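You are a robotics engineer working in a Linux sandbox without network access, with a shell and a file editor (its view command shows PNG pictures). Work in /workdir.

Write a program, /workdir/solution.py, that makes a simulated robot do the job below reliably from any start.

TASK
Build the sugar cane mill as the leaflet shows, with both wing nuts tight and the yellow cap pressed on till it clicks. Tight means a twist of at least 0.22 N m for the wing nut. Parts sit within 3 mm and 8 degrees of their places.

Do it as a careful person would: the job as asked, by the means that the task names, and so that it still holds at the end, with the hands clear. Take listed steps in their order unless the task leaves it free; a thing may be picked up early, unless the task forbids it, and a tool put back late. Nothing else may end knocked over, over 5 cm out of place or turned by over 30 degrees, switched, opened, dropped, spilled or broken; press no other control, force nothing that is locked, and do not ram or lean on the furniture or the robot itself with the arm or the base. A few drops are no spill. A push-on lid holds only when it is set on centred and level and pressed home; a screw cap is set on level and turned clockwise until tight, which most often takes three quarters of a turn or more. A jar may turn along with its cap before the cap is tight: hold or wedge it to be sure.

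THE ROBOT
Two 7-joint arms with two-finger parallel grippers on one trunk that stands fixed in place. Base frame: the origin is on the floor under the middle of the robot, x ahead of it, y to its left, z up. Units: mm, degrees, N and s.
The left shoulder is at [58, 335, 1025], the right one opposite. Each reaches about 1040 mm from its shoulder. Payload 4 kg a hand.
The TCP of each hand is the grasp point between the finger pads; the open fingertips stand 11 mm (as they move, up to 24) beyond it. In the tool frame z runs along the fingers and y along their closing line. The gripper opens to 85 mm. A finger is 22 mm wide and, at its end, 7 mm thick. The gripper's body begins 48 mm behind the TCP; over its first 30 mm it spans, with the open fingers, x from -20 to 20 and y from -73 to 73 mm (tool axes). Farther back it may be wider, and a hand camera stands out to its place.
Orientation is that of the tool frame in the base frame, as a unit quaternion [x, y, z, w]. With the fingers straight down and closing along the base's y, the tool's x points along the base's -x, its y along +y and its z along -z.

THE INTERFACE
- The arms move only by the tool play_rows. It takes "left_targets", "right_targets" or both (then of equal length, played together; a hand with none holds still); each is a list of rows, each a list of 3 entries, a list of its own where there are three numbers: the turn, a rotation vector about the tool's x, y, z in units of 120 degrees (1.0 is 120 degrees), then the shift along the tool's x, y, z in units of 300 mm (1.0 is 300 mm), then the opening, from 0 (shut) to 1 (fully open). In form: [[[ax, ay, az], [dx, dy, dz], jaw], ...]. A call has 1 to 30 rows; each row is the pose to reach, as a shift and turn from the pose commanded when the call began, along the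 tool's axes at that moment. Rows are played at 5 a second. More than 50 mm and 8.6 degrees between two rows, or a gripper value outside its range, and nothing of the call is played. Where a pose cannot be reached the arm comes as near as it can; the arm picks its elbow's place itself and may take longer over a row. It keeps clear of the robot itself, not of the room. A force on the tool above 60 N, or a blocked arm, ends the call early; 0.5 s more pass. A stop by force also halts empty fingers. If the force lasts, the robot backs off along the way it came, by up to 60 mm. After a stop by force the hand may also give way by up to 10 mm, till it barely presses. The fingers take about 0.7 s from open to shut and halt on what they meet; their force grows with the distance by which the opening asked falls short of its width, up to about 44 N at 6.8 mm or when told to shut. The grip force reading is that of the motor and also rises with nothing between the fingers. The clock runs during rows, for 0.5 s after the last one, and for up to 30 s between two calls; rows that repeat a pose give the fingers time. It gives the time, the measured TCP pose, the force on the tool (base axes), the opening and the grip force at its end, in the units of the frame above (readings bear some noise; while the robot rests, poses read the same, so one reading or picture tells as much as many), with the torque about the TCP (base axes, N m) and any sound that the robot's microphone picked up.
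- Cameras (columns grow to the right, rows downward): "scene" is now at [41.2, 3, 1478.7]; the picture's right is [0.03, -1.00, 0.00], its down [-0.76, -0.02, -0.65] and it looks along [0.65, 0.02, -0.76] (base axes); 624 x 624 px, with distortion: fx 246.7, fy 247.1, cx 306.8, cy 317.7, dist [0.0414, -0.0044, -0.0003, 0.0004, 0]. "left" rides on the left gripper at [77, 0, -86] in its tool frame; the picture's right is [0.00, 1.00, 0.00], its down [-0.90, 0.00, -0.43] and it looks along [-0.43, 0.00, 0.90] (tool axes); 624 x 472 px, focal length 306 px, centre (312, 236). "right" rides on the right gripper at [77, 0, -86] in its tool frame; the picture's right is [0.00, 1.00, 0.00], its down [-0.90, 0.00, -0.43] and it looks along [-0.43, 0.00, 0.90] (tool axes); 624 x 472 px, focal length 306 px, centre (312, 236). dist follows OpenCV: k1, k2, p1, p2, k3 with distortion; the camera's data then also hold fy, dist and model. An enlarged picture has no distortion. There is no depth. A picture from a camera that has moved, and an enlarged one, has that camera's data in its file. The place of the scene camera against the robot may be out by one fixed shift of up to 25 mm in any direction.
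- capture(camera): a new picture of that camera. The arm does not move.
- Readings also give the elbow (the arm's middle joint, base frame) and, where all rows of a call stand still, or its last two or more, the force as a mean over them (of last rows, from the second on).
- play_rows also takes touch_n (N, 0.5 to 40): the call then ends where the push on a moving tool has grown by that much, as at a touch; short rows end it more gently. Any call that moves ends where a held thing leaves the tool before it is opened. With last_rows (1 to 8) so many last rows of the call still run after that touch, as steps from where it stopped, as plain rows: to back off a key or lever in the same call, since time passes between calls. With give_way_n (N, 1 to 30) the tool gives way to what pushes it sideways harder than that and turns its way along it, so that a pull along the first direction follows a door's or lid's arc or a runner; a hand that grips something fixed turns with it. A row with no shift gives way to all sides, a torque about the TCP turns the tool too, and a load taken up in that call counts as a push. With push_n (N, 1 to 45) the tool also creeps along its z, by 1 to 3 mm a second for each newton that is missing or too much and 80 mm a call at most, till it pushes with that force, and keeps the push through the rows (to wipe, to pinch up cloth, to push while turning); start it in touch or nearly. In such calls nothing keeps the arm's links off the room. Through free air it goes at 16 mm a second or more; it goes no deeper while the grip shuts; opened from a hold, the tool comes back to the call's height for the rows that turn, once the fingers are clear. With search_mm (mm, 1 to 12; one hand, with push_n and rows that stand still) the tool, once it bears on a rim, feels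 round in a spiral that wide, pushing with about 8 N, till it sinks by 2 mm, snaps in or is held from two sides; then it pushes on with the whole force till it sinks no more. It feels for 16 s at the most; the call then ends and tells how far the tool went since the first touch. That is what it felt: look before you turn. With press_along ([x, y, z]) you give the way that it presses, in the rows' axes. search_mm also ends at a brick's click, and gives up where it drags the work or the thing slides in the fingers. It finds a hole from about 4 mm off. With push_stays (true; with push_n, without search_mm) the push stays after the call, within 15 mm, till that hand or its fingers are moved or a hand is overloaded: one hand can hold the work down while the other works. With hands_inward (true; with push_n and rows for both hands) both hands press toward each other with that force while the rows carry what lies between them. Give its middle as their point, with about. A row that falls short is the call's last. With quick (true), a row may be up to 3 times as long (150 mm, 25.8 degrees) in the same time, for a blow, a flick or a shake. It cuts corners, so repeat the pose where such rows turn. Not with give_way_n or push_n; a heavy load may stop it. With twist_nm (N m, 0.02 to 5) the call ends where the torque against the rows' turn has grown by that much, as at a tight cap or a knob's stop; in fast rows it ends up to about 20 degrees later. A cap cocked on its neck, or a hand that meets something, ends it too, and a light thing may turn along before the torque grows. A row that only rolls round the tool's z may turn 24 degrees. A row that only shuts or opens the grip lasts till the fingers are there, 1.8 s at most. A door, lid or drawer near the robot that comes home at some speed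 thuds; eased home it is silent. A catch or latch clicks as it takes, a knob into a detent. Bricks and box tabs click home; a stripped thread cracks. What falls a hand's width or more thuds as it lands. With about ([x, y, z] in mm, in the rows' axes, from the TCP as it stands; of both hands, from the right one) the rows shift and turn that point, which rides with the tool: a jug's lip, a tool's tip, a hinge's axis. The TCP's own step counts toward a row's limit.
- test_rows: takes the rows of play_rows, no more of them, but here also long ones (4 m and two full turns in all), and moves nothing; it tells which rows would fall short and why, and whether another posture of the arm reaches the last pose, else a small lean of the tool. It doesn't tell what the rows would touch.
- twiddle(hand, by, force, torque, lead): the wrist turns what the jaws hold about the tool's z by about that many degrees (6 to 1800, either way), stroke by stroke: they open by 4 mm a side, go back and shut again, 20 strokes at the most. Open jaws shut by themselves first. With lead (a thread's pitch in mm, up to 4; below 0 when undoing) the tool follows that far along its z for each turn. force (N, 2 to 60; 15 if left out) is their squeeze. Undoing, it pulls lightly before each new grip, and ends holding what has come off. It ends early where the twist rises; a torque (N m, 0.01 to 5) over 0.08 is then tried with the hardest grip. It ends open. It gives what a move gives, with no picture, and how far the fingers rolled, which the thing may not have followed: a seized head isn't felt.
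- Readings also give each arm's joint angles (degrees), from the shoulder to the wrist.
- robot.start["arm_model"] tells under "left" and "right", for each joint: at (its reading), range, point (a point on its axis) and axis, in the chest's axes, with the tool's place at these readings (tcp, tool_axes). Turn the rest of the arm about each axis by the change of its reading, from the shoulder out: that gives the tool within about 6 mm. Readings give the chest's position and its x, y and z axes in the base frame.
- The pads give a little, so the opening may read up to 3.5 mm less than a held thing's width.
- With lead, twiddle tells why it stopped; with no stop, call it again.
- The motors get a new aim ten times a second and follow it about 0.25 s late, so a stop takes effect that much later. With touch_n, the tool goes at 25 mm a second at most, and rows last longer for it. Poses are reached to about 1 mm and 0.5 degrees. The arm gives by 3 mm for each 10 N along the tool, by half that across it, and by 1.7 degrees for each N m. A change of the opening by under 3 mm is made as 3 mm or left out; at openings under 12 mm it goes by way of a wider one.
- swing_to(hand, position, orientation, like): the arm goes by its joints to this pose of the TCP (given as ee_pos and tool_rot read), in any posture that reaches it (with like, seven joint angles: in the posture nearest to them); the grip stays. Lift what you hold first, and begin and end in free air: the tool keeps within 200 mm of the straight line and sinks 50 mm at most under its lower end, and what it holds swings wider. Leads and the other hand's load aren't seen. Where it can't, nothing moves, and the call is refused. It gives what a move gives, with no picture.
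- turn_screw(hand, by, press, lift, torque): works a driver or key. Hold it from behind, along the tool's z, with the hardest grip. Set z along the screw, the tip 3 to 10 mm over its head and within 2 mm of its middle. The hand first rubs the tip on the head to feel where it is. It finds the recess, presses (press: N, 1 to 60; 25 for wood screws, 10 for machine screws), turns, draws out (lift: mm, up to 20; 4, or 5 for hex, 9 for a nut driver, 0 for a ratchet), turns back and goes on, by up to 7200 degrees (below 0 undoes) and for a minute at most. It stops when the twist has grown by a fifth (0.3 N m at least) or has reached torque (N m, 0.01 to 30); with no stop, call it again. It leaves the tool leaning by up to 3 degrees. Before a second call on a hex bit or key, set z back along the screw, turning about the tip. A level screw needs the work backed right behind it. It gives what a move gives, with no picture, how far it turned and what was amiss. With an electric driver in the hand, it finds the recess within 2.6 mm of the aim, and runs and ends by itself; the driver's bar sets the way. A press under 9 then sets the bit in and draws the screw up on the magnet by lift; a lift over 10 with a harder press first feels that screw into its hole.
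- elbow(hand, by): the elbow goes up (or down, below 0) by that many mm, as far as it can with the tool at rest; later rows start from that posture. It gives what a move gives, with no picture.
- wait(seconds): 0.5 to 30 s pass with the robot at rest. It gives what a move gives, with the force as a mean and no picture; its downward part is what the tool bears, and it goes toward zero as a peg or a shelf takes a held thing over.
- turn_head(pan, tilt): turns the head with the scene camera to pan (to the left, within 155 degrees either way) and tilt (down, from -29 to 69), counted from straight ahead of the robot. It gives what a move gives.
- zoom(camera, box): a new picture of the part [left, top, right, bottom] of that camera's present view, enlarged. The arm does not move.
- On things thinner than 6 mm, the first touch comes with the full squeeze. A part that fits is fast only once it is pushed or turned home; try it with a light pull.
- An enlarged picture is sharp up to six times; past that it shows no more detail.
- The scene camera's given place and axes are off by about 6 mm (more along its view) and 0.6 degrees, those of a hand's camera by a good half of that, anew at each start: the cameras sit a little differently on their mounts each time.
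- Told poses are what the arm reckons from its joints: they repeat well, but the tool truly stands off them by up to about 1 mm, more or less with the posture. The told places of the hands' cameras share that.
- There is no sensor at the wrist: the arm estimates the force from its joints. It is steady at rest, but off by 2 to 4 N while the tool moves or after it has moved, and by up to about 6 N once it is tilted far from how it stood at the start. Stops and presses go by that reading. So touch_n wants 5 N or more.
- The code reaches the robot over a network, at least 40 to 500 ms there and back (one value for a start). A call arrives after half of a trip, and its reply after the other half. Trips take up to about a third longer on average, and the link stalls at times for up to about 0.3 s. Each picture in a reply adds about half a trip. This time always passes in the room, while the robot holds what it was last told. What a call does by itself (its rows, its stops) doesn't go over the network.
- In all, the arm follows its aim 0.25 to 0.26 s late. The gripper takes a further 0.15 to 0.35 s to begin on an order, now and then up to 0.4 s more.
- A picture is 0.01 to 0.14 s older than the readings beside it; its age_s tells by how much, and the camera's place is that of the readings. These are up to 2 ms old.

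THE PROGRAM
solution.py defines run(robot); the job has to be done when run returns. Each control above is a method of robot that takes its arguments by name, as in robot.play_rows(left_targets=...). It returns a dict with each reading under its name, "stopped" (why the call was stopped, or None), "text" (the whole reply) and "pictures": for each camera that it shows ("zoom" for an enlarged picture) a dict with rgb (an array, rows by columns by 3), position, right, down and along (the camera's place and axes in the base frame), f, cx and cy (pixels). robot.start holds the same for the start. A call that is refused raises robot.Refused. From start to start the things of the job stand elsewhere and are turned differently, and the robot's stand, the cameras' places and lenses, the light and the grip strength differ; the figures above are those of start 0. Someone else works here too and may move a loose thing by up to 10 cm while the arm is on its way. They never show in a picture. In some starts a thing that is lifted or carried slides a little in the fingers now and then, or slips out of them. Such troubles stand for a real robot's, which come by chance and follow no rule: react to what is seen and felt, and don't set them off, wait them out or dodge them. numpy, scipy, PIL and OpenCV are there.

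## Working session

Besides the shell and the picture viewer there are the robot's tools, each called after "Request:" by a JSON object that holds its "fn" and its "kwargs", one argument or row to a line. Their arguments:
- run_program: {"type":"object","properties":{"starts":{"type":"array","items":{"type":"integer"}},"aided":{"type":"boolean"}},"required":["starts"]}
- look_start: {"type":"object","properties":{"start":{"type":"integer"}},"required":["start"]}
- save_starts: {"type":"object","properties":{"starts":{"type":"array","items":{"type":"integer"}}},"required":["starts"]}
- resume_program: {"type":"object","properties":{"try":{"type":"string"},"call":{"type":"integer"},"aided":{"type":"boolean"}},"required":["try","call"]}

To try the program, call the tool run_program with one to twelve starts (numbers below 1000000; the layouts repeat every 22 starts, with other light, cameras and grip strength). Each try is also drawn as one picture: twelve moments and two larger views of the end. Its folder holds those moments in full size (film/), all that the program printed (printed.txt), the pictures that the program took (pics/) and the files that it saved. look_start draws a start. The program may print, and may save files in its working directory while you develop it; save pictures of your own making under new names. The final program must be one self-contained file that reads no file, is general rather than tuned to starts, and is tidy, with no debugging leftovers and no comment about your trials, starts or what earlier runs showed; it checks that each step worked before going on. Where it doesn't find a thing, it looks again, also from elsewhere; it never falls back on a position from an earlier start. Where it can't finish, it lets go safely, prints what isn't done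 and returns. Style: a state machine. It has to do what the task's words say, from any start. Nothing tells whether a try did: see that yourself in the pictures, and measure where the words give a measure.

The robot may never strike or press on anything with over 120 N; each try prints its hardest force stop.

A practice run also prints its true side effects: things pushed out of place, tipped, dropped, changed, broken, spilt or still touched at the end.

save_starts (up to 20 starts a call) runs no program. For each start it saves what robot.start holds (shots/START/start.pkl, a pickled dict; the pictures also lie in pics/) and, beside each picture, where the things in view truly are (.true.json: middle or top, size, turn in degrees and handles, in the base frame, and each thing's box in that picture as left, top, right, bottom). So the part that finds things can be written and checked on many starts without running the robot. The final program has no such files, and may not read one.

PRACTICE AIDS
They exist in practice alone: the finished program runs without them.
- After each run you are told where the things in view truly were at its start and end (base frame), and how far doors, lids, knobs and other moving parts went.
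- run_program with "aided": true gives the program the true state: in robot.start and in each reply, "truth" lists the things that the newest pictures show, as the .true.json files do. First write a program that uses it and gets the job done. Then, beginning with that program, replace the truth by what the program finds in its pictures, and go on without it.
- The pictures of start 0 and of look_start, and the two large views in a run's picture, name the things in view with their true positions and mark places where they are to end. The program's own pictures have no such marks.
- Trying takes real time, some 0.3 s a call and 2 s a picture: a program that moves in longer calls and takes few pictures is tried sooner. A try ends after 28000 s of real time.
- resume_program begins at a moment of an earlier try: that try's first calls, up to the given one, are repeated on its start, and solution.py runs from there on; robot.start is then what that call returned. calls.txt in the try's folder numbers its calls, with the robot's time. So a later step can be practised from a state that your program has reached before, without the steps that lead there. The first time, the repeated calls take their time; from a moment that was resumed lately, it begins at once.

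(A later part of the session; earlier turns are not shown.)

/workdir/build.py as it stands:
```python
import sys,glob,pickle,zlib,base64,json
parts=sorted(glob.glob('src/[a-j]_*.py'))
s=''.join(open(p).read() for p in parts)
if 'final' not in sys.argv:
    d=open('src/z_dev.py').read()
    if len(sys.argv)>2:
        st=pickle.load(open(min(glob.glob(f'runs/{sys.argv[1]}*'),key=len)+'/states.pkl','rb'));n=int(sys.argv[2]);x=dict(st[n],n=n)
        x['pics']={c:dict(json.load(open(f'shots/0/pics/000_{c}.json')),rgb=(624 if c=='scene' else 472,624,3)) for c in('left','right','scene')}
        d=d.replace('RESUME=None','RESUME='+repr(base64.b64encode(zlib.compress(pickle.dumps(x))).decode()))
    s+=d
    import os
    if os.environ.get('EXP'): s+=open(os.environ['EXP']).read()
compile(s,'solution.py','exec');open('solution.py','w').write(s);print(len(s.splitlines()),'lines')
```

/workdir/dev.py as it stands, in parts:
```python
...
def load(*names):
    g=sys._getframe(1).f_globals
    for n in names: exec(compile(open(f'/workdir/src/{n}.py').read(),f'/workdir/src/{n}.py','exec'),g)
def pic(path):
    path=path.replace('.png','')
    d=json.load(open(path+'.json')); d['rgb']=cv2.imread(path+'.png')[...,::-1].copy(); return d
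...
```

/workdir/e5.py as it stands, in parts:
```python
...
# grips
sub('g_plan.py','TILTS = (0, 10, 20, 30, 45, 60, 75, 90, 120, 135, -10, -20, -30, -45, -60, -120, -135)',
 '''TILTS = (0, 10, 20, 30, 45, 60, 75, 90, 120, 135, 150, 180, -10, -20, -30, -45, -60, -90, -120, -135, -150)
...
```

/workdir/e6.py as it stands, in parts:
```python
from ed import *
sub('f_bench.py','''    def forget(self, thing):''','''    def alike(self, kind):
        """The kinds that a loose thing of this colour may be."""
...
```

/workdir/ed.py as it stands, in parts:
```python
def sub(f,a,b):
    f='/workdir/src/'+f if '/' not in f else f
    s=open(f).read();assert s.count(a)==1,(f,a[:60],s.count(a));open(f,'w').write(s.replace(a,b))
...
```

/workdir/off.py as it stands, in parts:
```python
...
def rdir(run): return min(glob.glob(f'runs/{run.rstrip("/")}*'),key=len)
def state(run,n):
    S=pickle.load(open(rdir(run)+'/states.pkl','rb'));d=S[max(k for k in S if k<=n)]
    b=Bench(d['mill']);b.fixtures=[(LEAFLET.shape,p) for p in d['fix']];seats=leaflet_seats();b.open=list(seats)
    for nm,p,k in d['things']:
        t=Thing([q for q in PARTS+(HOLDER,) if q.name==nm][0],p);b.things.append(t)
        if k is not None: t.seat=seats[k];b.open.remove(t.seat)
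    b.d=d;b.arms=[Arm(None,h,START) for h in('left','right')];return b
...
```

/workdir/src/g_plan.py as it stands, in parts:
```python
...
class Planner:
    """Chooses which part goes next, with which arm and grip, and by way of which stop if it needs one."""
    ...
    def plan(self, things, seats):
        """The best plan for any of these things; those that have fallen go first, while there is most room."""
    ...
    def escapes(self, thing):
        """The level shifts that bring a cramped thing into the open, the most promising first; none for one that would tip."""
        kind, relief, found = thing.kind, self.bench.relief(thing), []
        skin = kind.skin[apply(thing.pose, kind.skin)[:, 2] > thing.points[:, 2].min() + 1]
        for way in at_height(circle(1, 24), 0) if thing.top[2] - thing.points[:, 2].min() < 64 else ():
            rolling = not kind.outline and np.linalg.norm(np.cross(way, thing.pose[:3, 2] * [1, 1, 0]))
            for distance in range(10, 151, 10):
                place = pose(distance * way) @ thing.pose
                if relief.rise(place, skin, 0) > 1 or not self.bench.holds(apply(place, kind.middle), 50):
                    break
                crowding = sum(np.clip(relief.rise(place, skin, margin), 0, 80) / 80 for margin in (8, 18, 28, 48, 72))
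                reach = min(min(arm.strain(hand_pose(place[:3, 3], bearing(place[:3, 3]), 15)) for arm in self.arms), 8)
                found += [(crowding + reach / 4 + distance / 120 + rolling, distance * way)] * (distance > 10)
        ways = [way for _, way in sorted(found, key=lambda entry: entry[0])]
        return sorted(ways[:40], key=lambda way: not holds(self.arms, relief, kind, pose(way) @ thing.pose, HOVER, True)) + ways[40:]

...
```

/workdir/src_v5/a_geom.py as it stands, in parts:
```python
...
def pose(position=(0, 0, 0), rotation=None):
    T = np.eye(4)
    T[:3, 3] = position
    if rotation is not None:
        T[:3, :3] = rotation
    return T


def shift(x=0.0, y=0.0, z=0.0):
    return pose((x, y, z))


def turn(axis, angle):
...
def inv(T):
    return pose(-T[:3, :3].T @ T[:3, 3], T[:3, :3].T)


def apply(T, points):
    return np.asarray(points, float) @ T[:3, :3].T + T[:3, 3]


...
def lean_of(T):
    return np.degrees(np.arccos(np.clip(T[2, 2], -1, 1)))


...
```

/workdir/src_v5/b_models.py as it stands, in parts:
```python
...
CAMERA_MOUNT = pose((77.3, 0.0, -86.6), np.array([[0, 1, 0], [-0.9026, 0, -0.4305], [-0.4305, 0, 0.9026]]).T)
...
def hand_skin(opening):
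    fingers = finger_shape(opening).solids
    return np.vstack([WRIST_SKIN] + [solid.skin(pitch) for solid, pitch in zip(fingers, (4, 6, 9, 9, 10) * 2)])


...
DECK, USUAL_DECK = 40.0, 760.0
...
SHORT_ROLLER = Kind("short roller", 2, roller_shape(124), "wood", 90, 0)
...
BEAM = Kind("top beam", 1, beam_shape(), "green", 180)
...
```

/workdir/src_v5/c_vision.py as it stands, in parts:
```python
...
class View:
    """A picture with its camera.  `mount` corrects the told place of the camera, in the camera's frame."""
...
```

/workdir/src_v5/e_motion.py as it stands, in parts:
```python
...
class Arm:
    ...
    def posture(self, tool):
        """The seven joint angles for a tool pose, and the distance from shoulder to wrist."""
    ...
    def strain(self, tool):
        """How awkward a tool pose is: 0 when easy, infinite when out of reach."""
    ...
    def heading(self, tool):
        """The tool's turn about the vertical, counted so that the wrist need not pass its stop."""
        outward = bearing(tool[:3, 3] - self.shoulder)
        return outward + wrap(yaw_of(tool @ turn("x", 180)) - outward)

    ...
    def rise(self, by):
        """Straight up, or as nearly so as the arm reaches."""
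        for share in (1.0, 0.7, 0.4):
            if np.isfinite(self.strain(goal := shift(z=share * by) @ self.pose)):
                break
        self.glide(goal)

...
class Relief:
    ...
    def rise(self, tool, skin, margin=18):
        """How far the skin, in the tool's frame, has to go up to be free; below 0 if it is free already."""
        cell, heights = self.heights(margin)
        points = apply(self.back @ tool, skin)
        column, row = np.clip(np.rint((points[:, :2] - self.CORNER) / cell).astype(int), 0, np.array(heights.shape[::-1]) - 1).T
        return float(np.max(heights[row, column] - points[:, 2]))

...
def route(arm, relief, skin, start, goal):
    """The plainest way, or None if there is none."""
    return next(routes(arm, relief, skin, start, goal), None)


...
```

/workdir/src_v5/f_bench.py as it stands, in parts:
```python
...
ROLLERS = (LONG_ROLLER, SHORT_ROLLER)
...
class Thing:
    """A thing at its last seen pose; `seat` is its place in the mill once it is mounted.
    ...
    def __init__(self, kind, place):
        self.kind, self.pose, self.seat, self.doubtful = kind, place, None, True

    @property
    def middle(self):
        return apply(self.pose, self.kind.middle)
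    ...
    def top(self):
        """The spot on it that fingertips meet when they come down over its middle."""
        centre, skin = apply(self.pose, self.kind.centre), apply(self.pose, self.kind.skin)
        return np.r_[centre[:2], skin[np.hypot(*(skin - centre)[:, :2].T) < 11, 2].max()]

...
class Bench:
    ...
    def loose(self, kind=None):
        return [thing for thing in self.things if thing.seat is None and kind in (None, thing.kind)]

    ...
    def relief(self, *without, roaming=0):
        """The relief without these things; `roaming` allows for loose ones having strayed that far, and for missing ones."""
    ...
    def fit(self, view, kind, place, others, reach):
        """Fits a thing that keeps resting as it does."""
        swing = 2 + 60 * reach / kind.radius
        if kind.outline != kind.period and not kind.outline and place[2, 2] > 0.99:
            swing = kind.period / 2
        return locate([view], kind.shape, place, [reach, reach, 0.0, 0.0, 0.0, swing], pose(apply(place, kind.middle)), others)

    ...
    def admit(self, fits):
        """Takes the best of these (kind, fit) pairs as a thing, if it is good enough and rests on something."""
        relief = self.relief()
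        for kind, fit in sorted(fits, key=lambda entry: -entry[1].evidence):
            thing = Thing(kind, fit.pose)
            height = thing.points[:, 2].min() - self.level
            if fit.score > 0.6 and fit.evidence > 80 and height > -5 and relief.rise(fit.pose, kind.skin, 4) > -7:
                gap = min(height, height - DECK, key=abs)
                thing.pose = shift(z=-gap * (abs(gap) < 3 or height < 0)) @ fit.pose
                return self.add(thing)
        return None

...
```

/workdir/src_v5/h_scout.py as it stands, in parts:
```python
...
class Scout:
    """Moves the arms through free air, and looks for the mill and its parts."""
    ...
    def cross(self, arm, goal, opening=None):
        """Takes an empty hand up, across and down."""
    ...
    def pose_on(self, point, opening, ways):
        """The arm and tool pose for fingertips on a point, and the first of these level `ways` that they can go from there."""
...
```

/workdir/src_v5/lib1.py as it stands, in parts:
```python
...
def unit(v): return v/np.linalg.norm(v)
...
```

```bash
cd /workdir && cat > /tmp/e.py <<'EOF'
from ed import *
sub('f_bench.py','''        self.kind, self.pose, self.seat, self.doubtful = kind, place, None, True
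''','''        self.kind, self.pose, self.seat, self.doubtful = kind, place, None, True
        if kind is BEAM and place[2, 2] < 0:  # it is the same either side up
            self.pose = place @ shift(z=kind.height) @ turn("x", 180)
''')
sub('f_bench.py','thing.pose = shift(z=-gap * (abs(gap) < 3 or height < 0)) @ fit.pose','thing.pose = shift(z=-gap * (abs(gap) < 3 or height < 0)) @ thing.pose')
sub('g_plan.py','''the most promising first; none for one that would tip."""''','''the most promising first; none for a tall one.
        Along its axis a round thing does not roll, and a beam on edge falls flat."""''')
sub('g_plan.py','''            rolling = not kind.outline and np.linalg.norm(np.cross(way, thing.pose[:3, 2] * [1, 1, 0]))
''','''            askew = (2 if kind is BEAM else not kind.outline) * np.linalg.norm(np.cross(way, thing.pose[:3, 2] * [1, 1, 0]))
''')
sub('g_plan.py','distance / 120 + rolling,','distance / 120 + askew,')
EOF
python /tmp/e.py; cat > w4.py <<'EOF'
from off import *
rng=np.random.default_rng(0)
for run,n in (('032_start52',179),('032_start49',185),('034_start50',216)):
  for k in range(2):
    b=state(run,n);t=b.loose(BEAM)[0];P=Planner(b.arms,b);relief=b.relief(t);r=[r for r in BEAM.rests if 80<lean_of(r)<100][0]
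    while True:
        p=b.mill@shift(rng.uniform(-185,150),rng.uniform(-300,300),-DECK)@turn('z',rng.uniform(0,360))@pose(-apply(r,BEAM.middle)*[1,1,0])@r
        if relief.rise(p,BEAM.skin,1)<1: break
    t.pose=p;sc=Scout.__new__(Scout);sc.arms=b.arms;sc.bench=b
    try: way=sc.pose_on(t.top,0,P.escapes(t))[2];print(way.round(),abs(unit(way)@p[:3,2]).round(2),t.top.round())
    except Trouble as e: print(e)
print(Thing(BEAM,turn('y',175)).pose.round(2),Thing(BEAM,turn('y',175)).middle,apply(turn('y',175),BEAM.middle))
EOF
python w4.py; grep -v "OK" /tmp/w3d.txt | head -3; grep roller /tmp/w3d.txt | cut -d']' -f2 | awk '{$2="";$NF="";print}' | sort | uniq -c; grep guide /tmp/w3d.txt | cut -d']' -f2 | awk '{$2="";$NF="";print}' | sort | uniq -c
```

```text
[19.  5.  0.] 0.99 [766. 320. 762.]
[ 58. -16.   0.] 1.0 [744. 328. 762.]
no hand reaches the spot that is to be touched
[25. 43.  0.] 0.81 [477. 294. 762.]
[20.  0.  0.] 0.95 [ 775. -339.  763.]
no hand reaches the spot that is to be touched
[[ -1.     0.    -0.09   1.39]
 [  0.    -1.    -0.     0.  ]
 [ -0.09  -0.     1.   -15.94]
 [  0.     0.     0.     1.  ]] [ 0.7  -0.   -7.97] [ 0.7   0.   -7.97]
      6 180  90 OK 
      8 90  0 OK 
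      4 90  90 OK 
     10 90  OK 
      4 180  90 0 OK 
      7 90  0 OK 
      3 90  90 0 OK 
```

```bash
cd /workdir && rm -rf src_v5 && cp -r src src_v5 && python build.py final && cp solution.py final_b.py && (python -m pyflakes solution.py 2>&1 | head; true) && awk 'length>132' solution.py | wc -l && grep -n "open(\|pickle\|TEST\|truth" solution.py | head; head -32 solution.py
```

```text
2616 lines
python3.13: No module named pyflakes
5
"""Builds the table-top sugar cane mill of the leaflet with two arms.

Every part has a small CAD model.  Parts are found by colour, measured by fitting the
models' edges to pictures, and put in place under force control.  Units: mm, degrees, N.
"""
import contextlib
import functools
import itertools
import math

import cv2
import numpy as np
from scipy.ndimage import gaussian_filter1d
from scipy.optimize import least_squares
from scipy.spatial import ConvexHull
from scipy.spatial.transform import Rotation

# ------------------------------------------------------------------ poses

UP = np.array([0.0, 0.0, 1.0])


def unit(v):
    return v / np.linalg.norm(v, axis=-1, keepdims=True)


def wrap(angle, period=360.0):
    return (angle + period / 2) % period - period / 2


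def pose(position=(0, 0, 0), rotation=None):
    T = np.eye(4)
```

Request:
{"fn": "run_program", "kwargs": {
  "starts": [59,61,63,64,65,66,68,71,72,77]
}}

```text
start 59: the program ran to its end; ended at 1352 s after 538 calls; force stops 0; side effects: none; picture: runs/037_start59/film.png
truly, at the start (base frame, mm): brass bush middle [663.0, 180.0, 729.0], turned 126.0 degrees; short roller middle [470.0, 364.0, 782.0], turned -171.0 degrees; red gear wheel middle [495.0, -391.0, 731.0], turned 138.0 degrees; brass bush middle [721.0, -501.0, 729.0], turned -40.0 degrees; long drive roller middle [694.0, 436.0, 796.0], turned 157.0 degrees; red gear wheel middle [628.0, -359.0, 731.0], turned -175.0 degrees; brass bush middle [731.0, -428.0, 729.0], turned -175.0 degrees; short roller middle [740.0, 138.0, 782.0], turned -171.0 degrees; red gear wheel middle [565.0, -547.0, 731.0], turned -45.0 degrees; cane guide middle [558.0, 162.0, 759.0], turned 0.0 degrees; top beam middle [495.0, -91.0, 728.0], turned -93.0 degrees; mill crank middle [776.0, -312.0, 755.0], turned -104.0 degrees; wing nut middle [897.0, 154.0, 730.0], turned 100.0 degrees; wing nut middle [830.0, 257.0, 730.0], turned -162.0 degrees; yellow shaft cap middle [483.0, -472.0, 728.0], turned -99.0 degrees; wooden roller holder middle [558.0, 272.0, 731.0], turned -90.0 degrees
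truly, at the end (base frame, mm): short roller middle [640.0, -114.0, 815.0], turned -164.0 degrees; red gear wheel middle [640.0, -113.0, 867.0], turned 107.0 degrees; long drive roller middle [640.0, -60.0, 829.0], turned 179.0 degrees; red gear wheel middle [640.0, -5.0, 867.0], turned -166.0 degrees; short roller middle [640.0, -5.0, 815.0], turned -164.0 degrees; red gear wheel middle [640.0, -59.0, 867.0], turned -1.0 degrees; cane guide middle [598.0, -33.0, 795.0], turned 90.0 degrees; top beam middle [639.0, -60.0, 848.0], turned -90.0 degrees; mill crank middle [684.0, -60.0, 911.0], turned -1.0 degrees; wing nut middle [640.0, 56.0, 866.0], turned -31.0 degrees; wing nut middle [640.0, -176.0, 866.0], turned 7.0 degrees; yellow shaft cap middle [640.0, -59.0, 904.0], turned -85.0 degrees; pan support middle [590.0, 820.0, 742.0], turned -94.0 degrees
Trying again: stopped in row 10 (right hand): the held thing left the tool; the commanded pose is now the measured one.

start 61: the program ran to its end; ended at 1197 s after 483 calls; force stops 0; side effects: none; picture: runs/037_start61/film.png
truly, at the start (base frame, mm): brass bush middle [461.0, 280.0, 729.0], turned -126.0 degrees; short roller middle [543.0, 570.0, 782.0], turned -68.0 degrees; red gear wheel middle [767.0, -199.0, 731.0], turned -122.0 degrees; brass bush middle [537.0, -297.0, 729.0], turned -82.0 degrees; long drive roller middle [685.0, 437.0, 796.0], turned 14.0 degrees; red gear wheel middle [670.0, -354.0, 731.0], turned -174.0 degrees; brass bush middle [743.0, -339.0, 729.0], turned -127.0 degrees; short roller middle [695.0, 273.0, 782.0], turned -158.0 degrees; red gear wheel middle [577.0, -477.0, 731.0], turned -4.0 degrees; cane guide middle [550.0, 257.0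, 759.0], turned 0.0 degrees; top beam middle [524.0, 31.0, 728.0], turned 91.0 degrees; mill crank middle [487.0, -185.0, 755.0], turned -57.0 degrees; wing nut middle [792.0, 190.0, 730.0], turned -166.0 degrees; wing nut middle [772.0, 419.0, 730.0], turned 63.0 degrees; yellow shaft cap middle [663.0, -260.0, 728.0], turned -116.0 degrees; wooden roller holder middle [550.0, 367.0, 731.0], turned -90.0 degrees
truly, at the end (base frame, mm): short roller middle [641.0, 94.0, 815.0], turned -74.0 degrees; red gear wheel middle [641.0, -13.0, 867.0], turned -75.0 degrees; long drive roller middle [641.0, 40.0, 829.0], turned 1.0 degrees; red gear wheel middle [641.0, 39.0, 867.0], turned -179.0 degrees; brass bush middle [640.0, 40.0, 760.0], turned -109.0 degrees; short roller middle [641.0, -14.0, 815.0], turned -164.0 degrees; red gear wheel middle [641.0, 94.0, 867.0], turned 105.0 degrees; cane guide middle [598.0, 67.0, 795.0], turned 90.0 degrees; top beam middle [641.0, 40.0, 848.0], turned 90.0 degrees; mill crank middle [685.0, 40.0, 911.0], turned 1.0 degrees; wing nut middle [640.0, -76.0, 866.0], turned 36.0 degrees; wing nut middle [640.0, 156.0, 866.0], turned -21.0 degrees; yellow shaft cap middle [641.0, 39.0, 904.0], turned -103.0 degrees; wooden roller holder middle [550.0, 367.0, 731.0], turned -90.0 degrees

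start 63: the program ran to its end; ended at 1327 s after 502 calls; force stops 0; side effects: none; picture: runs/037_start63/film.png
truly, at the start (base frame, mm): brass bush middle [677.0, 524.0, 729.0], turned 7.0 degrees; short roller middle [756.0, 288.0, 782.0], turned 46.0 degrees; red gear wheel middle [744.0, 11.0, 731.0], turned -80.0 degrees; brass bush middle [687.0, -141.0, 729.0], turned -170.0 degrees; long drive roller middle [476.0, 482.0, 796.0], turned -149.0 degrees; red gear wheel middle [671.0, -331.0, 731.0], turned 44.0 degrees; brass bush middle [790.0, -169.0, 729.0], turned -110.0 degrees; short roller middle [652.0, 281.0, 782.0], turned 5.0 degrees; red gear wheel middle [554.0, -315.0, 731.0], turned -85.0 degrees; cane guide middle [565.0, 345.0, 759.0], turned -5.0 degrees; top beam middle [513.0, 42.0, 728.0], turned -108.0 degrees; mill crank middle [537.0, -241.0, 755.0], turned 5.0 degrees; wing nut middle [778.0, 126.0, 730.0], turned 12.0 degrees; wing nut middle [504.0, 288.0, 730.0], turned -60.0 degrees; yellow shaft cap middle [771.0, -269.0, 728.0], turned -64.0 degrees
truly, at the end (base frame, mm): short roller middle [640.0, 36.0, 815.0], turned 15.0 degrees; red gear wheel middle [640.0, 144.0, 867.0], turned -75.0 degrees; long drive roller middle [640.0, 90.0, 829.0], turned -180.0 degrees; red gear wheel middle [640.0, 90.0, 867.0], turned 90.0 degrees; short roller middle [640.0, 144.0, 816.0], turned 16.0 degrees; red gear wheel middle [640.0, 36.0, 867.0], turned -75.0 degrees; cane guide middle [598.0, 117.0, 795.0], turned -90.0 degrees; top beam middle [640.0, 90.0, 848.0], turned -90.0 degrees; mill crank middle [684.0, 90.0, 911.0], turned 0.0 degrees; wing nut middle [640.0, -26.0, 866.0], turned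 -140.0 degrees; wing nut middle [640.0, 206.0, 866.0], turned -65.0 degrees; yellow shaft cap middle [640.0, 90.0, 904.0], turned -50.0 degrees; wooden roller holder middle [575.0, 455.0, 731.0], turned -95.0 degrees
Trying again: the fingers did not get hold of the bush.

start 64: the program ran to its end; ended at 1164 s after 483 calls; force stops 0; side effects: none; picture: runs/037_start64/film.png
truly, at the start (base frame, mm): brass bush middle [788.0, 228.0, 729.0], turned 98.0 degrees; short roller middle [490.0, 570.0, 782.0], turned -41.0 degrees; red gear wheel middle [564.0, -380.0, 731.0], turned 88.0 degrees; brass bush middle [644.0, -202.0, 729.0], turned -173.0 degrees; long drive roller middle [644.0, 319.0, 796.0], turned 6.0 degrees; red gear wheel middle [826.0, -166.0, 731.0], turned 93.0 degrees; brass bush middle [664.0, -143.0, 729.0], turned 84.0 degrees; short roller middle [467.0, 286.0, 782.0], turned 56.0 degrees; red gear wheel middle [506.0, -252.0, 731.0], turned -154.0 degrees; cane guide middle [556.0, 304.0, 759.0], turned 0.0 degrees; top beam middle [529.0, 97.0, 728.0], turned -94.0 degrees; mill crank middle [494.0, -137.0, 755.0], turned 153.0 degrees; wing nut middle [689.0, 597.0, 730.0], turned -143.0 degrees; wing nut middle [830.0, 341.0, 730.0], turned -16.0 degrees; yellow shaft cap middle [717.0, -254.0, 728.0], turned 87.0 degrees; wooden roller holder middle [556.0, 414.0, 731.0], turned -90.0 degrees
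truly, at the end (base frame, mm): short roller middle [640.0, 144.0, 815.0], turned -75.0 degrees; red gear wheel middle [640.0, 35.0, 867.0], turned 105.0 degrees; brass bush middle [640.0, 90.0, 760.0], turned -173.0 degrees; long drive roller middle [641.0, 90.0, 829.0], turned 1.0 degrees; red gear wheel middle [641.0, 89.0, 867.0], turned 91.0 degrees; short roller middle [640.0, 35.0, 815.0], turned 15.0 degrees; red gear wheel middle [639.0, 144.0, 867.0], turned -165.0 degrees; cane guide middle [599.0, 116.0, 795.0], turned 90.0 degrees; top beam middle [640.0, 89.0, 848.0], turned -90.0 degrees; mill crank middle [685.0, 90.0, 911.0], turned 0.0 degrees; wing nut middle [640.0, 206.0, 866.0], turned -177.0 degrees; wing nut middle [640.0, -26.0, 866.0], turned -22.0 degrees; yellow shaft cap middle [641.0, 89.0, 904.0], turned 87.0 degrees; wooden roller holder middle [556.0, 414.0, 731.0], turned -90.0 degrees

start 65: the program ran to its end; ended at 312 s after 131 calls; force stops 0; side effects: none; picture: runs/037_start65/film.png
truly, at the start (base frame, mm): brass bush middle [799.0, 93.0, 729.0], turned -22.0 degrees; short roller middle [473.0, 276.0, 782.0], turned 2.0 degrees; red gear wheel middle [729.0, -87.0, 731.0], turned 60.0 degrees; brass bush middle [795.0, -265.0, 729.0], turned -162.0 degrees; long drive roller middle [573.0, 446.0, 796.0], turned -66.0 degrees; red gear wheel middle [773.0, -495.0, 731.0], turned -46.0 degrees; brass bush middle [649.0, -275.0, 729.0], turned 42.0 degrees; short roller middle [675.0, 284.0, 745.0], turned 92.0 degrees; red gear wheel middle [547.0, -557.0, 731.0], turned 89.0 degrees; cane guide middle [550.0, 157.0, 759.0], turned 0.0 degrees; top beam middle [542.0, -154.0, 728.0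], turned 73.0 degrees; mill crank middle [556.0, -375.0, 755.0], turned -33.0 degrees; wing nut middle [547.0, 42.0, 730.0], turned -102.0 degrees; wing nut middle [809.0, 237.0, 730.0], turned -59.0 degrees; yellow shaft cap middle [590.0, -447.0, 728.0], turned 11.0 degrees; wooden roller holder middle [550.0, 267.0, 731.0], turned -90.0 degrees
truly, at the end (base frame, mm): brass bush middle [640.0, -60.0, 760.0], turned -23.0 degrees; short roller middle [473.0, 276.0, 782.0], turned 2.0 degrees; red gear wheel middle [729.0, -87.0, 731.0], turned 60.0 degrees; brass bush middle [640.0, -6.0, 759.0], turned -147.0 degrees; long drive roller middle [573.0, 446.0, 796.0], turned -66.0 degrees; red gear wheel middle [773.0, -495.0, 731.0], turned -46.0 degrees; brass bush middle [640.0, -114.0, 759.0], turned 42.0 degrees; short roller middle [551.0, 214.0, 788.0], turned -16.0 degrees; red gear wheel middle [547.0, -557.0, 731.0], turned 89.0 degrees; cane guide middle [550.0, 157.0, 759.0], turned 0.0 degrees; top beam middle [542.0, -154.0, 728.0], turned 73.0 degrees; mill crank middle [556.0, -375.0, 755.0], turned -33.0 degrees; wing nut middle [547.0, 42.0, 730.0], turned -102.0 degrees; wing nut middle [809.0, 237.0, 730.0], turned -59.0 degrees; yellow shaft cap middle [590.0, -447.0, 728.0], turned 11.0 degrees; wooden roller holder middle [550.0, 267.0, 731.0], turned -90.0 degrees
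Trying again: the left arm has no free way.
Trying again: the left arm has no free way.
Trying again: the left arm has no free way.
Trying again: the left arm has no free way.
Trying again: the left arm has no free way.
Trying again: the left arm has no free way.
Trying again: the left arm has no free way.
Trying again: the left arm has no free way.
Trying again: the left arm has no free way.
Trying again: the left arm has no free way.
Trying again: the left arm has no free way.
Trying again: the left arm has no free way.
Not done: step 3, the long roller is not mounted.
Not done: step 3, the short roller is not mounted.
Not done: step 3, the short roller is not mounted.
Not done: step 4, the cane guide is not mounted.
Not done: step 5, the top beam is not mounted.
Not done: step 6, the wing nut is not mounted.
Not done: step 6, the wing nut is not mounted.
Not done: step 7, the gear is not mounted.
Not done: step 7, the gear is not mounted.
Not done: step 7, the gear is not mounted.
Not done: step 8, the crank is not mounted.
Not done: step 9, the cap is not mounted.
Not done: the left arm has no free way.

start 66: the program ran to its end; ended at 1285 s after 508 calls; force stops 0; side effects: none; picture: runs/037_start66/film.png
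truly, at the start (base frame, mm): brass bush middle [860.0, 272.0, 729.0], turned -77.0 degrees; short roller middle [746.0, 256.0, 782.0], turned -95.0 degrees; red gear wheel middle [614.0, -231.0, 731.0], turned -84.0 degrees; brass bush middle [610.0, -342.0, 729.0], turned -159.0 degrees; long drive roller middle [595.0, 104.0, 796.0], turned 127.0 degrees; red gear wheel middle [880.0, -323.0, 731.0], turned 120.0 degrees; brass bush middle [572.0, -468.0, 729.0], turned 114.0 degrees; short roller middle [742.0, 492.0, 782.0], turned 63.0 degrees; red gear wheel middle [711.0, -241.0, 731.0], turned 140.0 degrees; cane guide middle [598.0, 285.0, 759.0], turned 2.0 degrees; top beam middle [821.0, -51.0, 728.0], turned 96.0 degrees; mill crank middle [547.0, -4.0, 755.0], turned 120.0 degrees; wing nut middle [675.0, 332.0, 730.0], turned -90.0 degrees; wing nut middle [519.0, 221.0, 730.0], turned -19.0 degrees; yellow shaft cap middle [767.0, -401.0, 728.0], turned -95.0 degrees; wooden roller holder middle [593.0, 395.0, 731.0], turned -88.0 degrees
truly, at the end (base frame, mm): short roller middle [690.0, -14.0, 815.0], turned -74.0 degrees; red gear wheel middle [691.0, -15.0, 867.0], turned -74.0 degrees; long drive roller middle [691.0, 40.0, 829.0], turned 89.0 degrees; red gear wheel middle [691.0, 93.0, 867.0], turned 105.0 degrees; short roller middle [691.0, 94.0, 815.0], turned 15.0 degrees; red gear wheel middle [691.0, 39.0, 867.0], turned 179.0 degrees; cane guide middle [648.0, 66.0, 795.0], turned 90.0 degrees; top beam middle [691.0, 40.0, 848.0], turned 90.0 degrees; mill crank middle [736.0, 39.0, 911.0], turned -1.0 degrees; wing nut middle [690.0, -76.0, 866.0], turned -169.0 degrees; wing nut middle [690.0, 156.0, 866.0], turned -28.0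 degrees; yellow shaft cap middle [692.0, 40.0, 904.0], turned -65.0 degrees; wooden roller holder middle [593.0, 395.0, 731.0], turned -88.0 degrees
Trying again: the right arm has no free way.
Trying again: the top beam is not clearly seen in the fingers.
Trying again: there is no place to put the top beam down.

start 68: the program ran to its end; ended at 1364 s after 519 calls; force stops 0; side effects: none; picture: runs/037_start68/film.png
truly, at the start (base frame, mm): brass bush middle [767.0, 142.0, 729.0], turned -108.0 degrees; short roller middle [808.0, 470.0, 782.0], turned 122.0 degrees; red gear wheel middle [642.0, -229.0, 731.0], turned -31.0 degrees; brass bush middle [794.0, -325.0, 729.0], turned 52.0 degrees; long drive roller middle [462.0, 440.0, 745.0], turned 89.0 degrees; red gear wheel middle [784.0, -188.0, 731.0], turned -139.0 degrees; brass bush middle [468.0, -50.0, 729.0], turned -21.0 degrees; short roller middle [735.0, 41.0, 782.0], turned -112.0 degrees; red gear wheel middle [512.0, -418.0, 731.0], turned 64.0 degrees; cane guide middle [589.0, 302.0, 759.0], turned 0.0 degrees; top beam middle [534.0, 56.0, 728.0], turned 89.0 degrees; mill crank middle [635.0, -412.0, 755.0], turned 147.0 degrees; wing nut middle [764.0, 268.0, 730.0], turned -102.0 degrees; wing nut middle [471.0, 220.0, 730.0], turned 111.0 degrees; yellow shaft cap middle [596.0, -307.0, 728.0], turned 11.0 degrees; wooden roller holder middle [590.0, 412.0, 731.0], turned -90.0 degrees
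truly, at the end (base frame, mm): short roller middle [641.0, -14.0, 815.0], turned 105.0 degrees; red gear wheel middle [641.0, 92.0, 867.0], turned 16.0 degrees; long drive roller middle [641.0, 39.0, 829.0], turned 0.0 degrees; red gear wheel middle [641.0, 39.0, 867.0], turned -90.0 degrees; short roller middle [641.0, 93.0, 815.0], turned -75.0 degrees; red gear wheel middle [641.0, -15.0, 867.0], turned 105.0 degrees; cane guide middle [599.0, 66.0, 795.0], turned 90.0 degrees; top beam middle [640.0, 39.0, 848.0], turned 90.0 degrees; mill crank middle [686.0, 39.0, 911.0], turned 0.0 degrees; wing nut middle [640.0, -76.0, 866.0], turned 33.0 degrees; wing nut middle [640.0, 156.0, 866.0], turned 111.0 degrees; yellow shaft cap middle [642.0, 39.0, 904.0], turned 9.0 degrees; wooden roller holder middle [590.0, 411.0, 731.0], turned -90.0 degrees

start 71: the program ran to its end; ended at 1628 s after 668 calls; force stops 0; side effects: none; picture: runs/037_start71/film.png
truly, at the start (base frame, mm): brass bush middle [777.0, 413.0, 729.0], turned 3.0 degrees; short roller middle [755.0, 316.0, 782.0], turned -62.0 degrees; red gear wheel middle [777.0, 6.0, 731.0], turned 87.0 degrees; brass bush middle [500.0, -259.0, 729.0], turned -176.0 degrees; long drive roller middle [702.0, 469.0, 745.0], turned -91.0 degrees; red gear wheel middle [710.0, -207.0, 731.0], turned -139.0 degrees; brass bush middle [591.0, -143.0, 729.0], turned -2.0 degrees; short roller middle [766.0, 206.0, 782.0], turned 157.0 degrees; red gear wheel middle [593.0, -353.0, 731.0], turned 116.0 degrees; cane guide middle [565.0, 355.0, 759.0], turned -1.0 degrees; top beam middle [486.0, 89.0, 728.0], turned -93.0 degrees; mill crank middle [571.0, 135.0, 755.0],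 turned 102.0 degrees; wing nut middle [486.0, 571.0, 730.0], turned -177.0 degrees; wing nut middle [653.0, 373.0, 730.0], turned -139.0 degrees; yellow shaft cap middle [561.0, -213.0, 728.0], turned -105.0 degrees; wooden roller holder middle [565.0, 465.0, 731.0], turned -91.0 degrees
truly, at the end (base frame, mm): short roller middle [640.0, 36.0, 815.0], turned -75.0 degrees; red gear wheel middle [641.0, 90.0, 867.0], turned 91.0 degrees; long drive roller middle [641.0, 90.0, 829.0], turned 179.0 degrees; red gear wheel middle [640.0, 145.0, 867.0], turned -75.0 degrees; short roller middle [640.0, 144.0, 815.0], turned -165.0 degrees; red gear wheel middle [641.0, 37.0, 867.0], turned 105.0 degrees; cane guide middle [598.0, 117.0, 795.0], turned -90.0 degrees; top beam middle [640.0, 90.0, 848.0], turned -90.0 degrees; mill crank middle [685.0, 89.0, 911.0], turned -1.0 degrees; wing nut middle [640.0, 206.0, 866.0], turned 161.0 degrees; wing nut middle [640.0, -26.0, 866.0], turned 130.0 degrees; yellow shaft cap middle [641.0, 90.0, 904.0], turned -31.0 degrees; wooden roller holder middle [565.0, 466.0, 731.0], turned -91.0 degrees
Trying again: stopped in row 8 (right hand): the held thing left the tool; the commanded pose is now the measured one.
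Trying again: stopped in row 6 (right hand): the held thing left the tool; the commanded pose is now the measured one.
Trying again: stopped in row 6 (left hand): the held thing left the tool; the commanded pose is now the measured one.
Trying again: stopped in row 4 (left hand): the held thing left the tool; the commanded pose is now the measured one.
Trying again: stopped in row 8 (left hand): the held thing left the tool; the commanded pose is now the measured one.

start 72: the program ran to its end; ended at 1124 s after 493 calls; force stops 0; side effects: none; picture: runs/037_start72/film.png
truly, at the start (base frame, mm): brass bush middle [713.0, 136.0, 729.0], turned 139.0 degrees; short roller middle [710.0, -75.0, 782.0], turned 10.0 degrees; red gear wheel middle [605.0, -628.0, 731.0], turned 160.0 degrees; brass bush middle [560.0, -209.0, 729.0], turned 110.0 degrees; long drive roller middle [482.0, 207.0, 796.0], turned -87.0 degrees; red gear wheel middle [732.0, -765.0, 731.0], turned 67.0 degrees; brass bush middle [578.0, -472.0, 729.0], turned 51.0 degrees; short roller middle [553.0, -64.0, 782.0], turned -4.0 degrees; red gear wheel middle [507.0, -558.0, 731.0], turned -111.0 degrees; cane guide middle [583.0, 7.0, 759.0], turned -10.0 degrees; top beam middle [478.0, -344.0, 728.0], turned -93.0 degrees; mill crank middle [719.0, -332.0, 755.0], turned -52.0 degrees; wing nut middle [779.0, -54.0, 730.0], turned 41.0 degrees; wing nut middle [741.0, -194.0, 730.0], turned -42.0 degrees; yellow shaft cap middle [868.0, -605.0, 728.0], turned 71.0 degrees; wooden roller holder middle [601.0, 116.0, 731.0], turned -100.0 degrees
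truly, at the end (base frame, mm): short roller middle [640.0, -314.0, 815.0], turned 14.0 degrees; red gear wheel middle [641.0, -313.0, 867.0], turned -166.0 degrees; brass bush middle [640.0, -260.0, 760.0], turned 110.0 degrees; long drive roller middle [641.0, -260.0, 829.0], turned -179.0 degrees; red gear wheel middle [641.0, -205.0, 867.0], turned 104.0 degrees; brass bush middle [640.0, -206.0, 760.0], turned 66.0 degrees; short roller middle [640.0, -206.0, 815.0], turned 14.0 degrees; red gear wheel middle [640.0, -260.0, 867.0], turned -89.0 degrees; cane guide middle [598.0, -233.0, 795.0], turned -90.0 degrees; top beam middle [640.0, -260.0, 848.0], turned -90.0 degrees; mill crank middle [685.0, -260.0, 911.0], turned 0.0 degrees; wing nut middle [640.0, -144.0, 866.0], turned -24.0 degrees; wing nut middle [640.0, -376.0, 866.0], turned -54.0 degrees; yellow shaft cap middle [641.0, -260.0, 904.0], turned 65.0 degrees; pan support middle [590.0, 620.0, 742.0], turned -94.0 degrees

start 77: the program ran to its end; ended at 1318 s after 555 calls; force stops 0; side effects: none; picture: runs/037_start77/film.png
truly, at the start (base frame, mm): brass bush middle [574.0, 447.0, 729.0], turned -156.0 degrees; short roller middle [658.0, 125.0, 782.0], turned 148.0 degrees; red gear wheel middle [755.0, -246.0, 731.0], turned -158.0 degrees; brass bush middle [629.0, -280.0, 729.0], turned -4.0 degrees; long drive roller middle [713.0, 312.0, 796.0], turned -61.0 degrees; red gear wheel middle [707.0, -482.0, 731.0], turned 52.0 degrees; brass bush middle [669.0, -401.0, 729.0], turned -136.0 degrees; short roller middle [798.0, 187.0, 782.0], turned 144.0 degrees; red gear wheel middle [487.0, -447.0, 731.0], turned 116.0 degrees; cane guide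 middle [551.0, 144.0, 759.0], turned 2.0 degrees; top beam middle [517.0, -86.0, 728.0], turned -109.0 degrees; mill crank middle [517.0, -322.0, 755.0], turned 30.0 degrees; wing nut middle [456.0, 139.0, 730.0], turned -175.0 degrees; wing nut middle [814.0, 370.0, 730.0], turned -173.0 degrees; yellow shaft cap middle [573.0, -491.0, 728.0], turned -22.0 degrees; wooden roller holder middle [547.0, 254.0, 731.0], turned -88.0 degrees
truly, at the end (base frame, mm): short roller middle [641.0, -6.0, 815.0], turned 104.0 degrees; red gear wheel middle [642.0, -6.0, 867.0], turned -166.0 degrees; long drive roller middle [641.0, -60.0, 829.0], turned -89.0 degrees; red gear wheel middle [642.0, -114.0, 867.0], turned 16.0 degrees; short roller middle [641.0, -114.0, 815.0], turned 105.0 degrees; red gear wheel middle [642.0, -60.0, 867.0], turned 90.0 degrees; cane guide middle [599.0, -33.0, 795.0], turned 90.0 degrees; top beam middle [641.0, -60.0, 848.0], turned -90.0 degrees; mill crank middle [686.0, -59.0, 911.0], turned 1.0 degrees; wing nut middle [640.0, 56.0, 866.0], turned 168.0 degrees; wing nut middle [640.0, -176.0, 866.0], turned 17.0 degrees; yellow shaft cap middle [642.0, -60.0, 904.0], turned -8.0 degrees; pan support middle [590.0, 820.0, 742.0], turned -94.0 degrees
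Trying again: the fingers did not get hold of the bush.
```

```bash
cd /workdir && tail -22 runs/037_start65/calls.txt | tr '\n' ';'; ls runs/037_start65 runs/037_start65/film; ls runs/037_start65/pics/*.png | tail -8 | xargs -n1 basename | tr '\n' ' '
```

```text
110 248.4 s play_rows;111 251.0 s play_rows;112 251.1 s zoom;113 282.0 s play_rows;114 285.4 s play_rows;115 288.2 s play_rows;116 289.9 s play_rows;117 290.0 s zoom;118 297.0 s play_rows;119 298.8 s elbow;120 300.8 s play_rows;121 302.0 s elbow;122 302.1 s zoom;123 302.8 s zoom;124 304.1 s play_rows;125 304.9 s play_rows;126 304.9 s zoom;127 306.3 s play_rows;128 308.1 s play_rows;129 310.2 s play_rows;130 311.8 s play_rows;131 311.9 s zoom;runs/037_start65:
calls.txt
film
film.png
pics
printed.txt
solution.py

runs/037_start65/film:
00_0s.png
01_24s.png
02_39s.png
03_85s.png
04_100s.png
05_126s.png
06_140s.png
07_168s.png
08_187s.png
09_223s.png
10_251s.png
11_312s.png
129_zoom.png 132_zoom.png 136_zoom.png 142_zoom.png 148_zoom.png 149_zoom.png 152_zoom.png 157_zoom.png 
```

View /workdir/runs/037_start65/film.png

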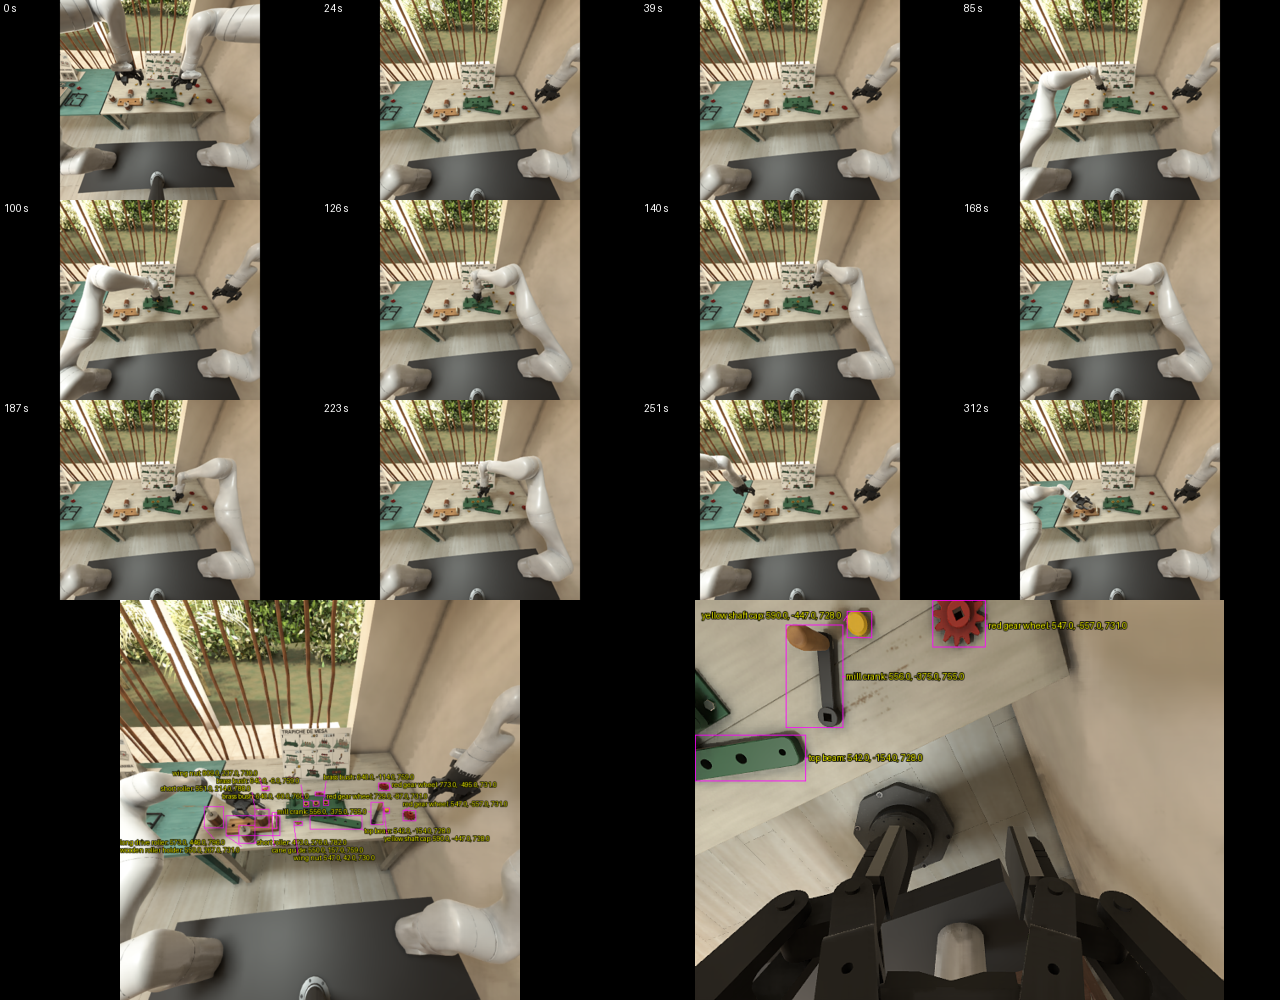

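```bash
cd /workdir && cat > w5.py <<'EOF'
from off import *
S=pickle.load(open(rdir('034_start21')+'/states.pkl','rb'));print(sorted(S)[:20])
b=state('034_start21',118)
for t in b.loose(SHORT_ROLLER):
    if lean_of(t.pose)>5: t.pose=pose([551,214,b.level+6.4]);R=t
v=View(pic('runs/037_start65/pics/157_zoom.png'));a=b.arms[0];a.pose=v.told@inv(CAMERA_MOUNT)
print(a.pose.round(2),a.posture(a.pose),a.strain(a.pose),a.heading(a.pose),lean_of(-a.pose))
for dz in (-55,-30,0,30,60,100,150,200): print(dz,a.posture(shift(z=dz)@a.pose)[0].round(),round(a.posture(shift(z=dz)@a.pose)[1]),round(a.strain(shift(z=dz)@a.pose),1))
for ro in (105,30,0):
    rel=b.relief(roaming=ro);print(ro,rel.rise(a.pose,hand_skin(60)),route(a,rel,hand_skin(60),a.pose,b.d['homes'][0]) is not None)
P=Planner(b.arms,b);seats=[s for s in b.open if s.step==3];p=P.plan([t for t in b.loose() if t.kind in ROLLERS],seats);print(p.arm.side,p.thing.middle,p.pick.tilt,p.hover.round(2),a.posture(p.hover)[0].round())
for ro in (105,30,0):
    rel=b.relief(roaming=ro);print(ro,route(a,rel,hand_skin(60),a.pose,p.hover) is not None)
EOF
python w5.py; grep -n "def pic" -A6 dev.py | cut -c1-200
```

```text
[21, 25, 42, 47, 64, 67, 108, 120, 124, 134, 137, 147, 159, 169, 194, 197, 212, 215, 231, 234]
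[[ -0.14  -0.87  -0.48 554.8 ]
 [ -0.23   0.5   -0.84 222.47]
 [  0.96  -0.    -0.26 835.54]
 [  0.     0.     0.     1.  ]] (array([-13.25,  78.56,   0.  ,  48.95, -48.96, 111.37, 141.96]), 670.4896361117026) 3.899787734012955 -120.3132710281745 74.74834150983158
-55 [-13.  85.   0.  45. -48. 110. 144.] 682 3.7
-30 [-13.  82.   0.  47. -49. 111. 143.] 676 3.8
0 [-13.  79.   0.  49. -49. 111. 142.] 670 3.9
30 [-13.  75.   0.  51. -49. 112. 141.] 666 inf
60 [-13.  72.   0.  52. -50. 114. 139.] 663 inf
100 [-13.  69.   0.  52. -51. 116. 136.] 662 inf
150 [-13.  65.   0.  52. -53. 118. 132.] 663 inf
200 [-13.  61.   0.  50. -56. 122. 127.] 668 inf
105 75.77544821494848 False
30 32.71781050795978 False
0 -5.913575999660374 True
left [573.3  443.85 798.09] 10 [[  0.97   0.17   0.17 571.21]
 [  0.16  -0.99   0.03 443.5 ]
 [  0.17   0.    -0.98 890.8 ]
 [  0.     0.     0.     1.  ]] [-13.  31.   0.  96.  -1.  43.   4.]
105 False
30 False
0 True
7:def pic(path):
8-    path=path.replace('.png','')
9-    d=json.load(open(path+'.json')); d['rgb']=cv2.imread(path+'.png')[...,::-1].copy(); return d
10-def overlay(view,items,k=2,others=(),crop=None):
11-    im=cv2.resize(view.rgb,None,fx=k,fy=k,interpolation=cv2.INTER_CUBIC)
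12-    im=(255*(im/255.)**0.7).astype(np.uint8)
13-    allp=[]
```

```bash
cd /workdir && python - <<'EOF'
import pickle,glob,json,os
from PIL import Image,ImageDraw
s=pickle.load(open('shots/0/start.pkl','rb'))
print([j['range'] for j in s['arm_model']['left']['joints']] if 'joints' in s['arm_model']['left'] else s['arm_model']['left'].keys())
fs=sorted(glob.glob('runs/037_start66/pics/*.png'))
sel=[f for f in fs if 172<=int(os.path.basename(f)[:3])<=262]
print(len(sel))
W=Image.new('RGB',(1560,944))
for i,f in enumerate(sel[:25]):
    im=Image.open(f).resize((312,188));ImageDraw.Draw(im).text((3,3),os.path.basename(f),fill='yellow');W.paste(im,(312*(i%5),188*(i//5)))
W.save('v/a.png')
EOF
```

```text
dict_keys(['at', 'range', 'point', 'axis', 'slides', 'tcp', 'tool_axes'])
25
```

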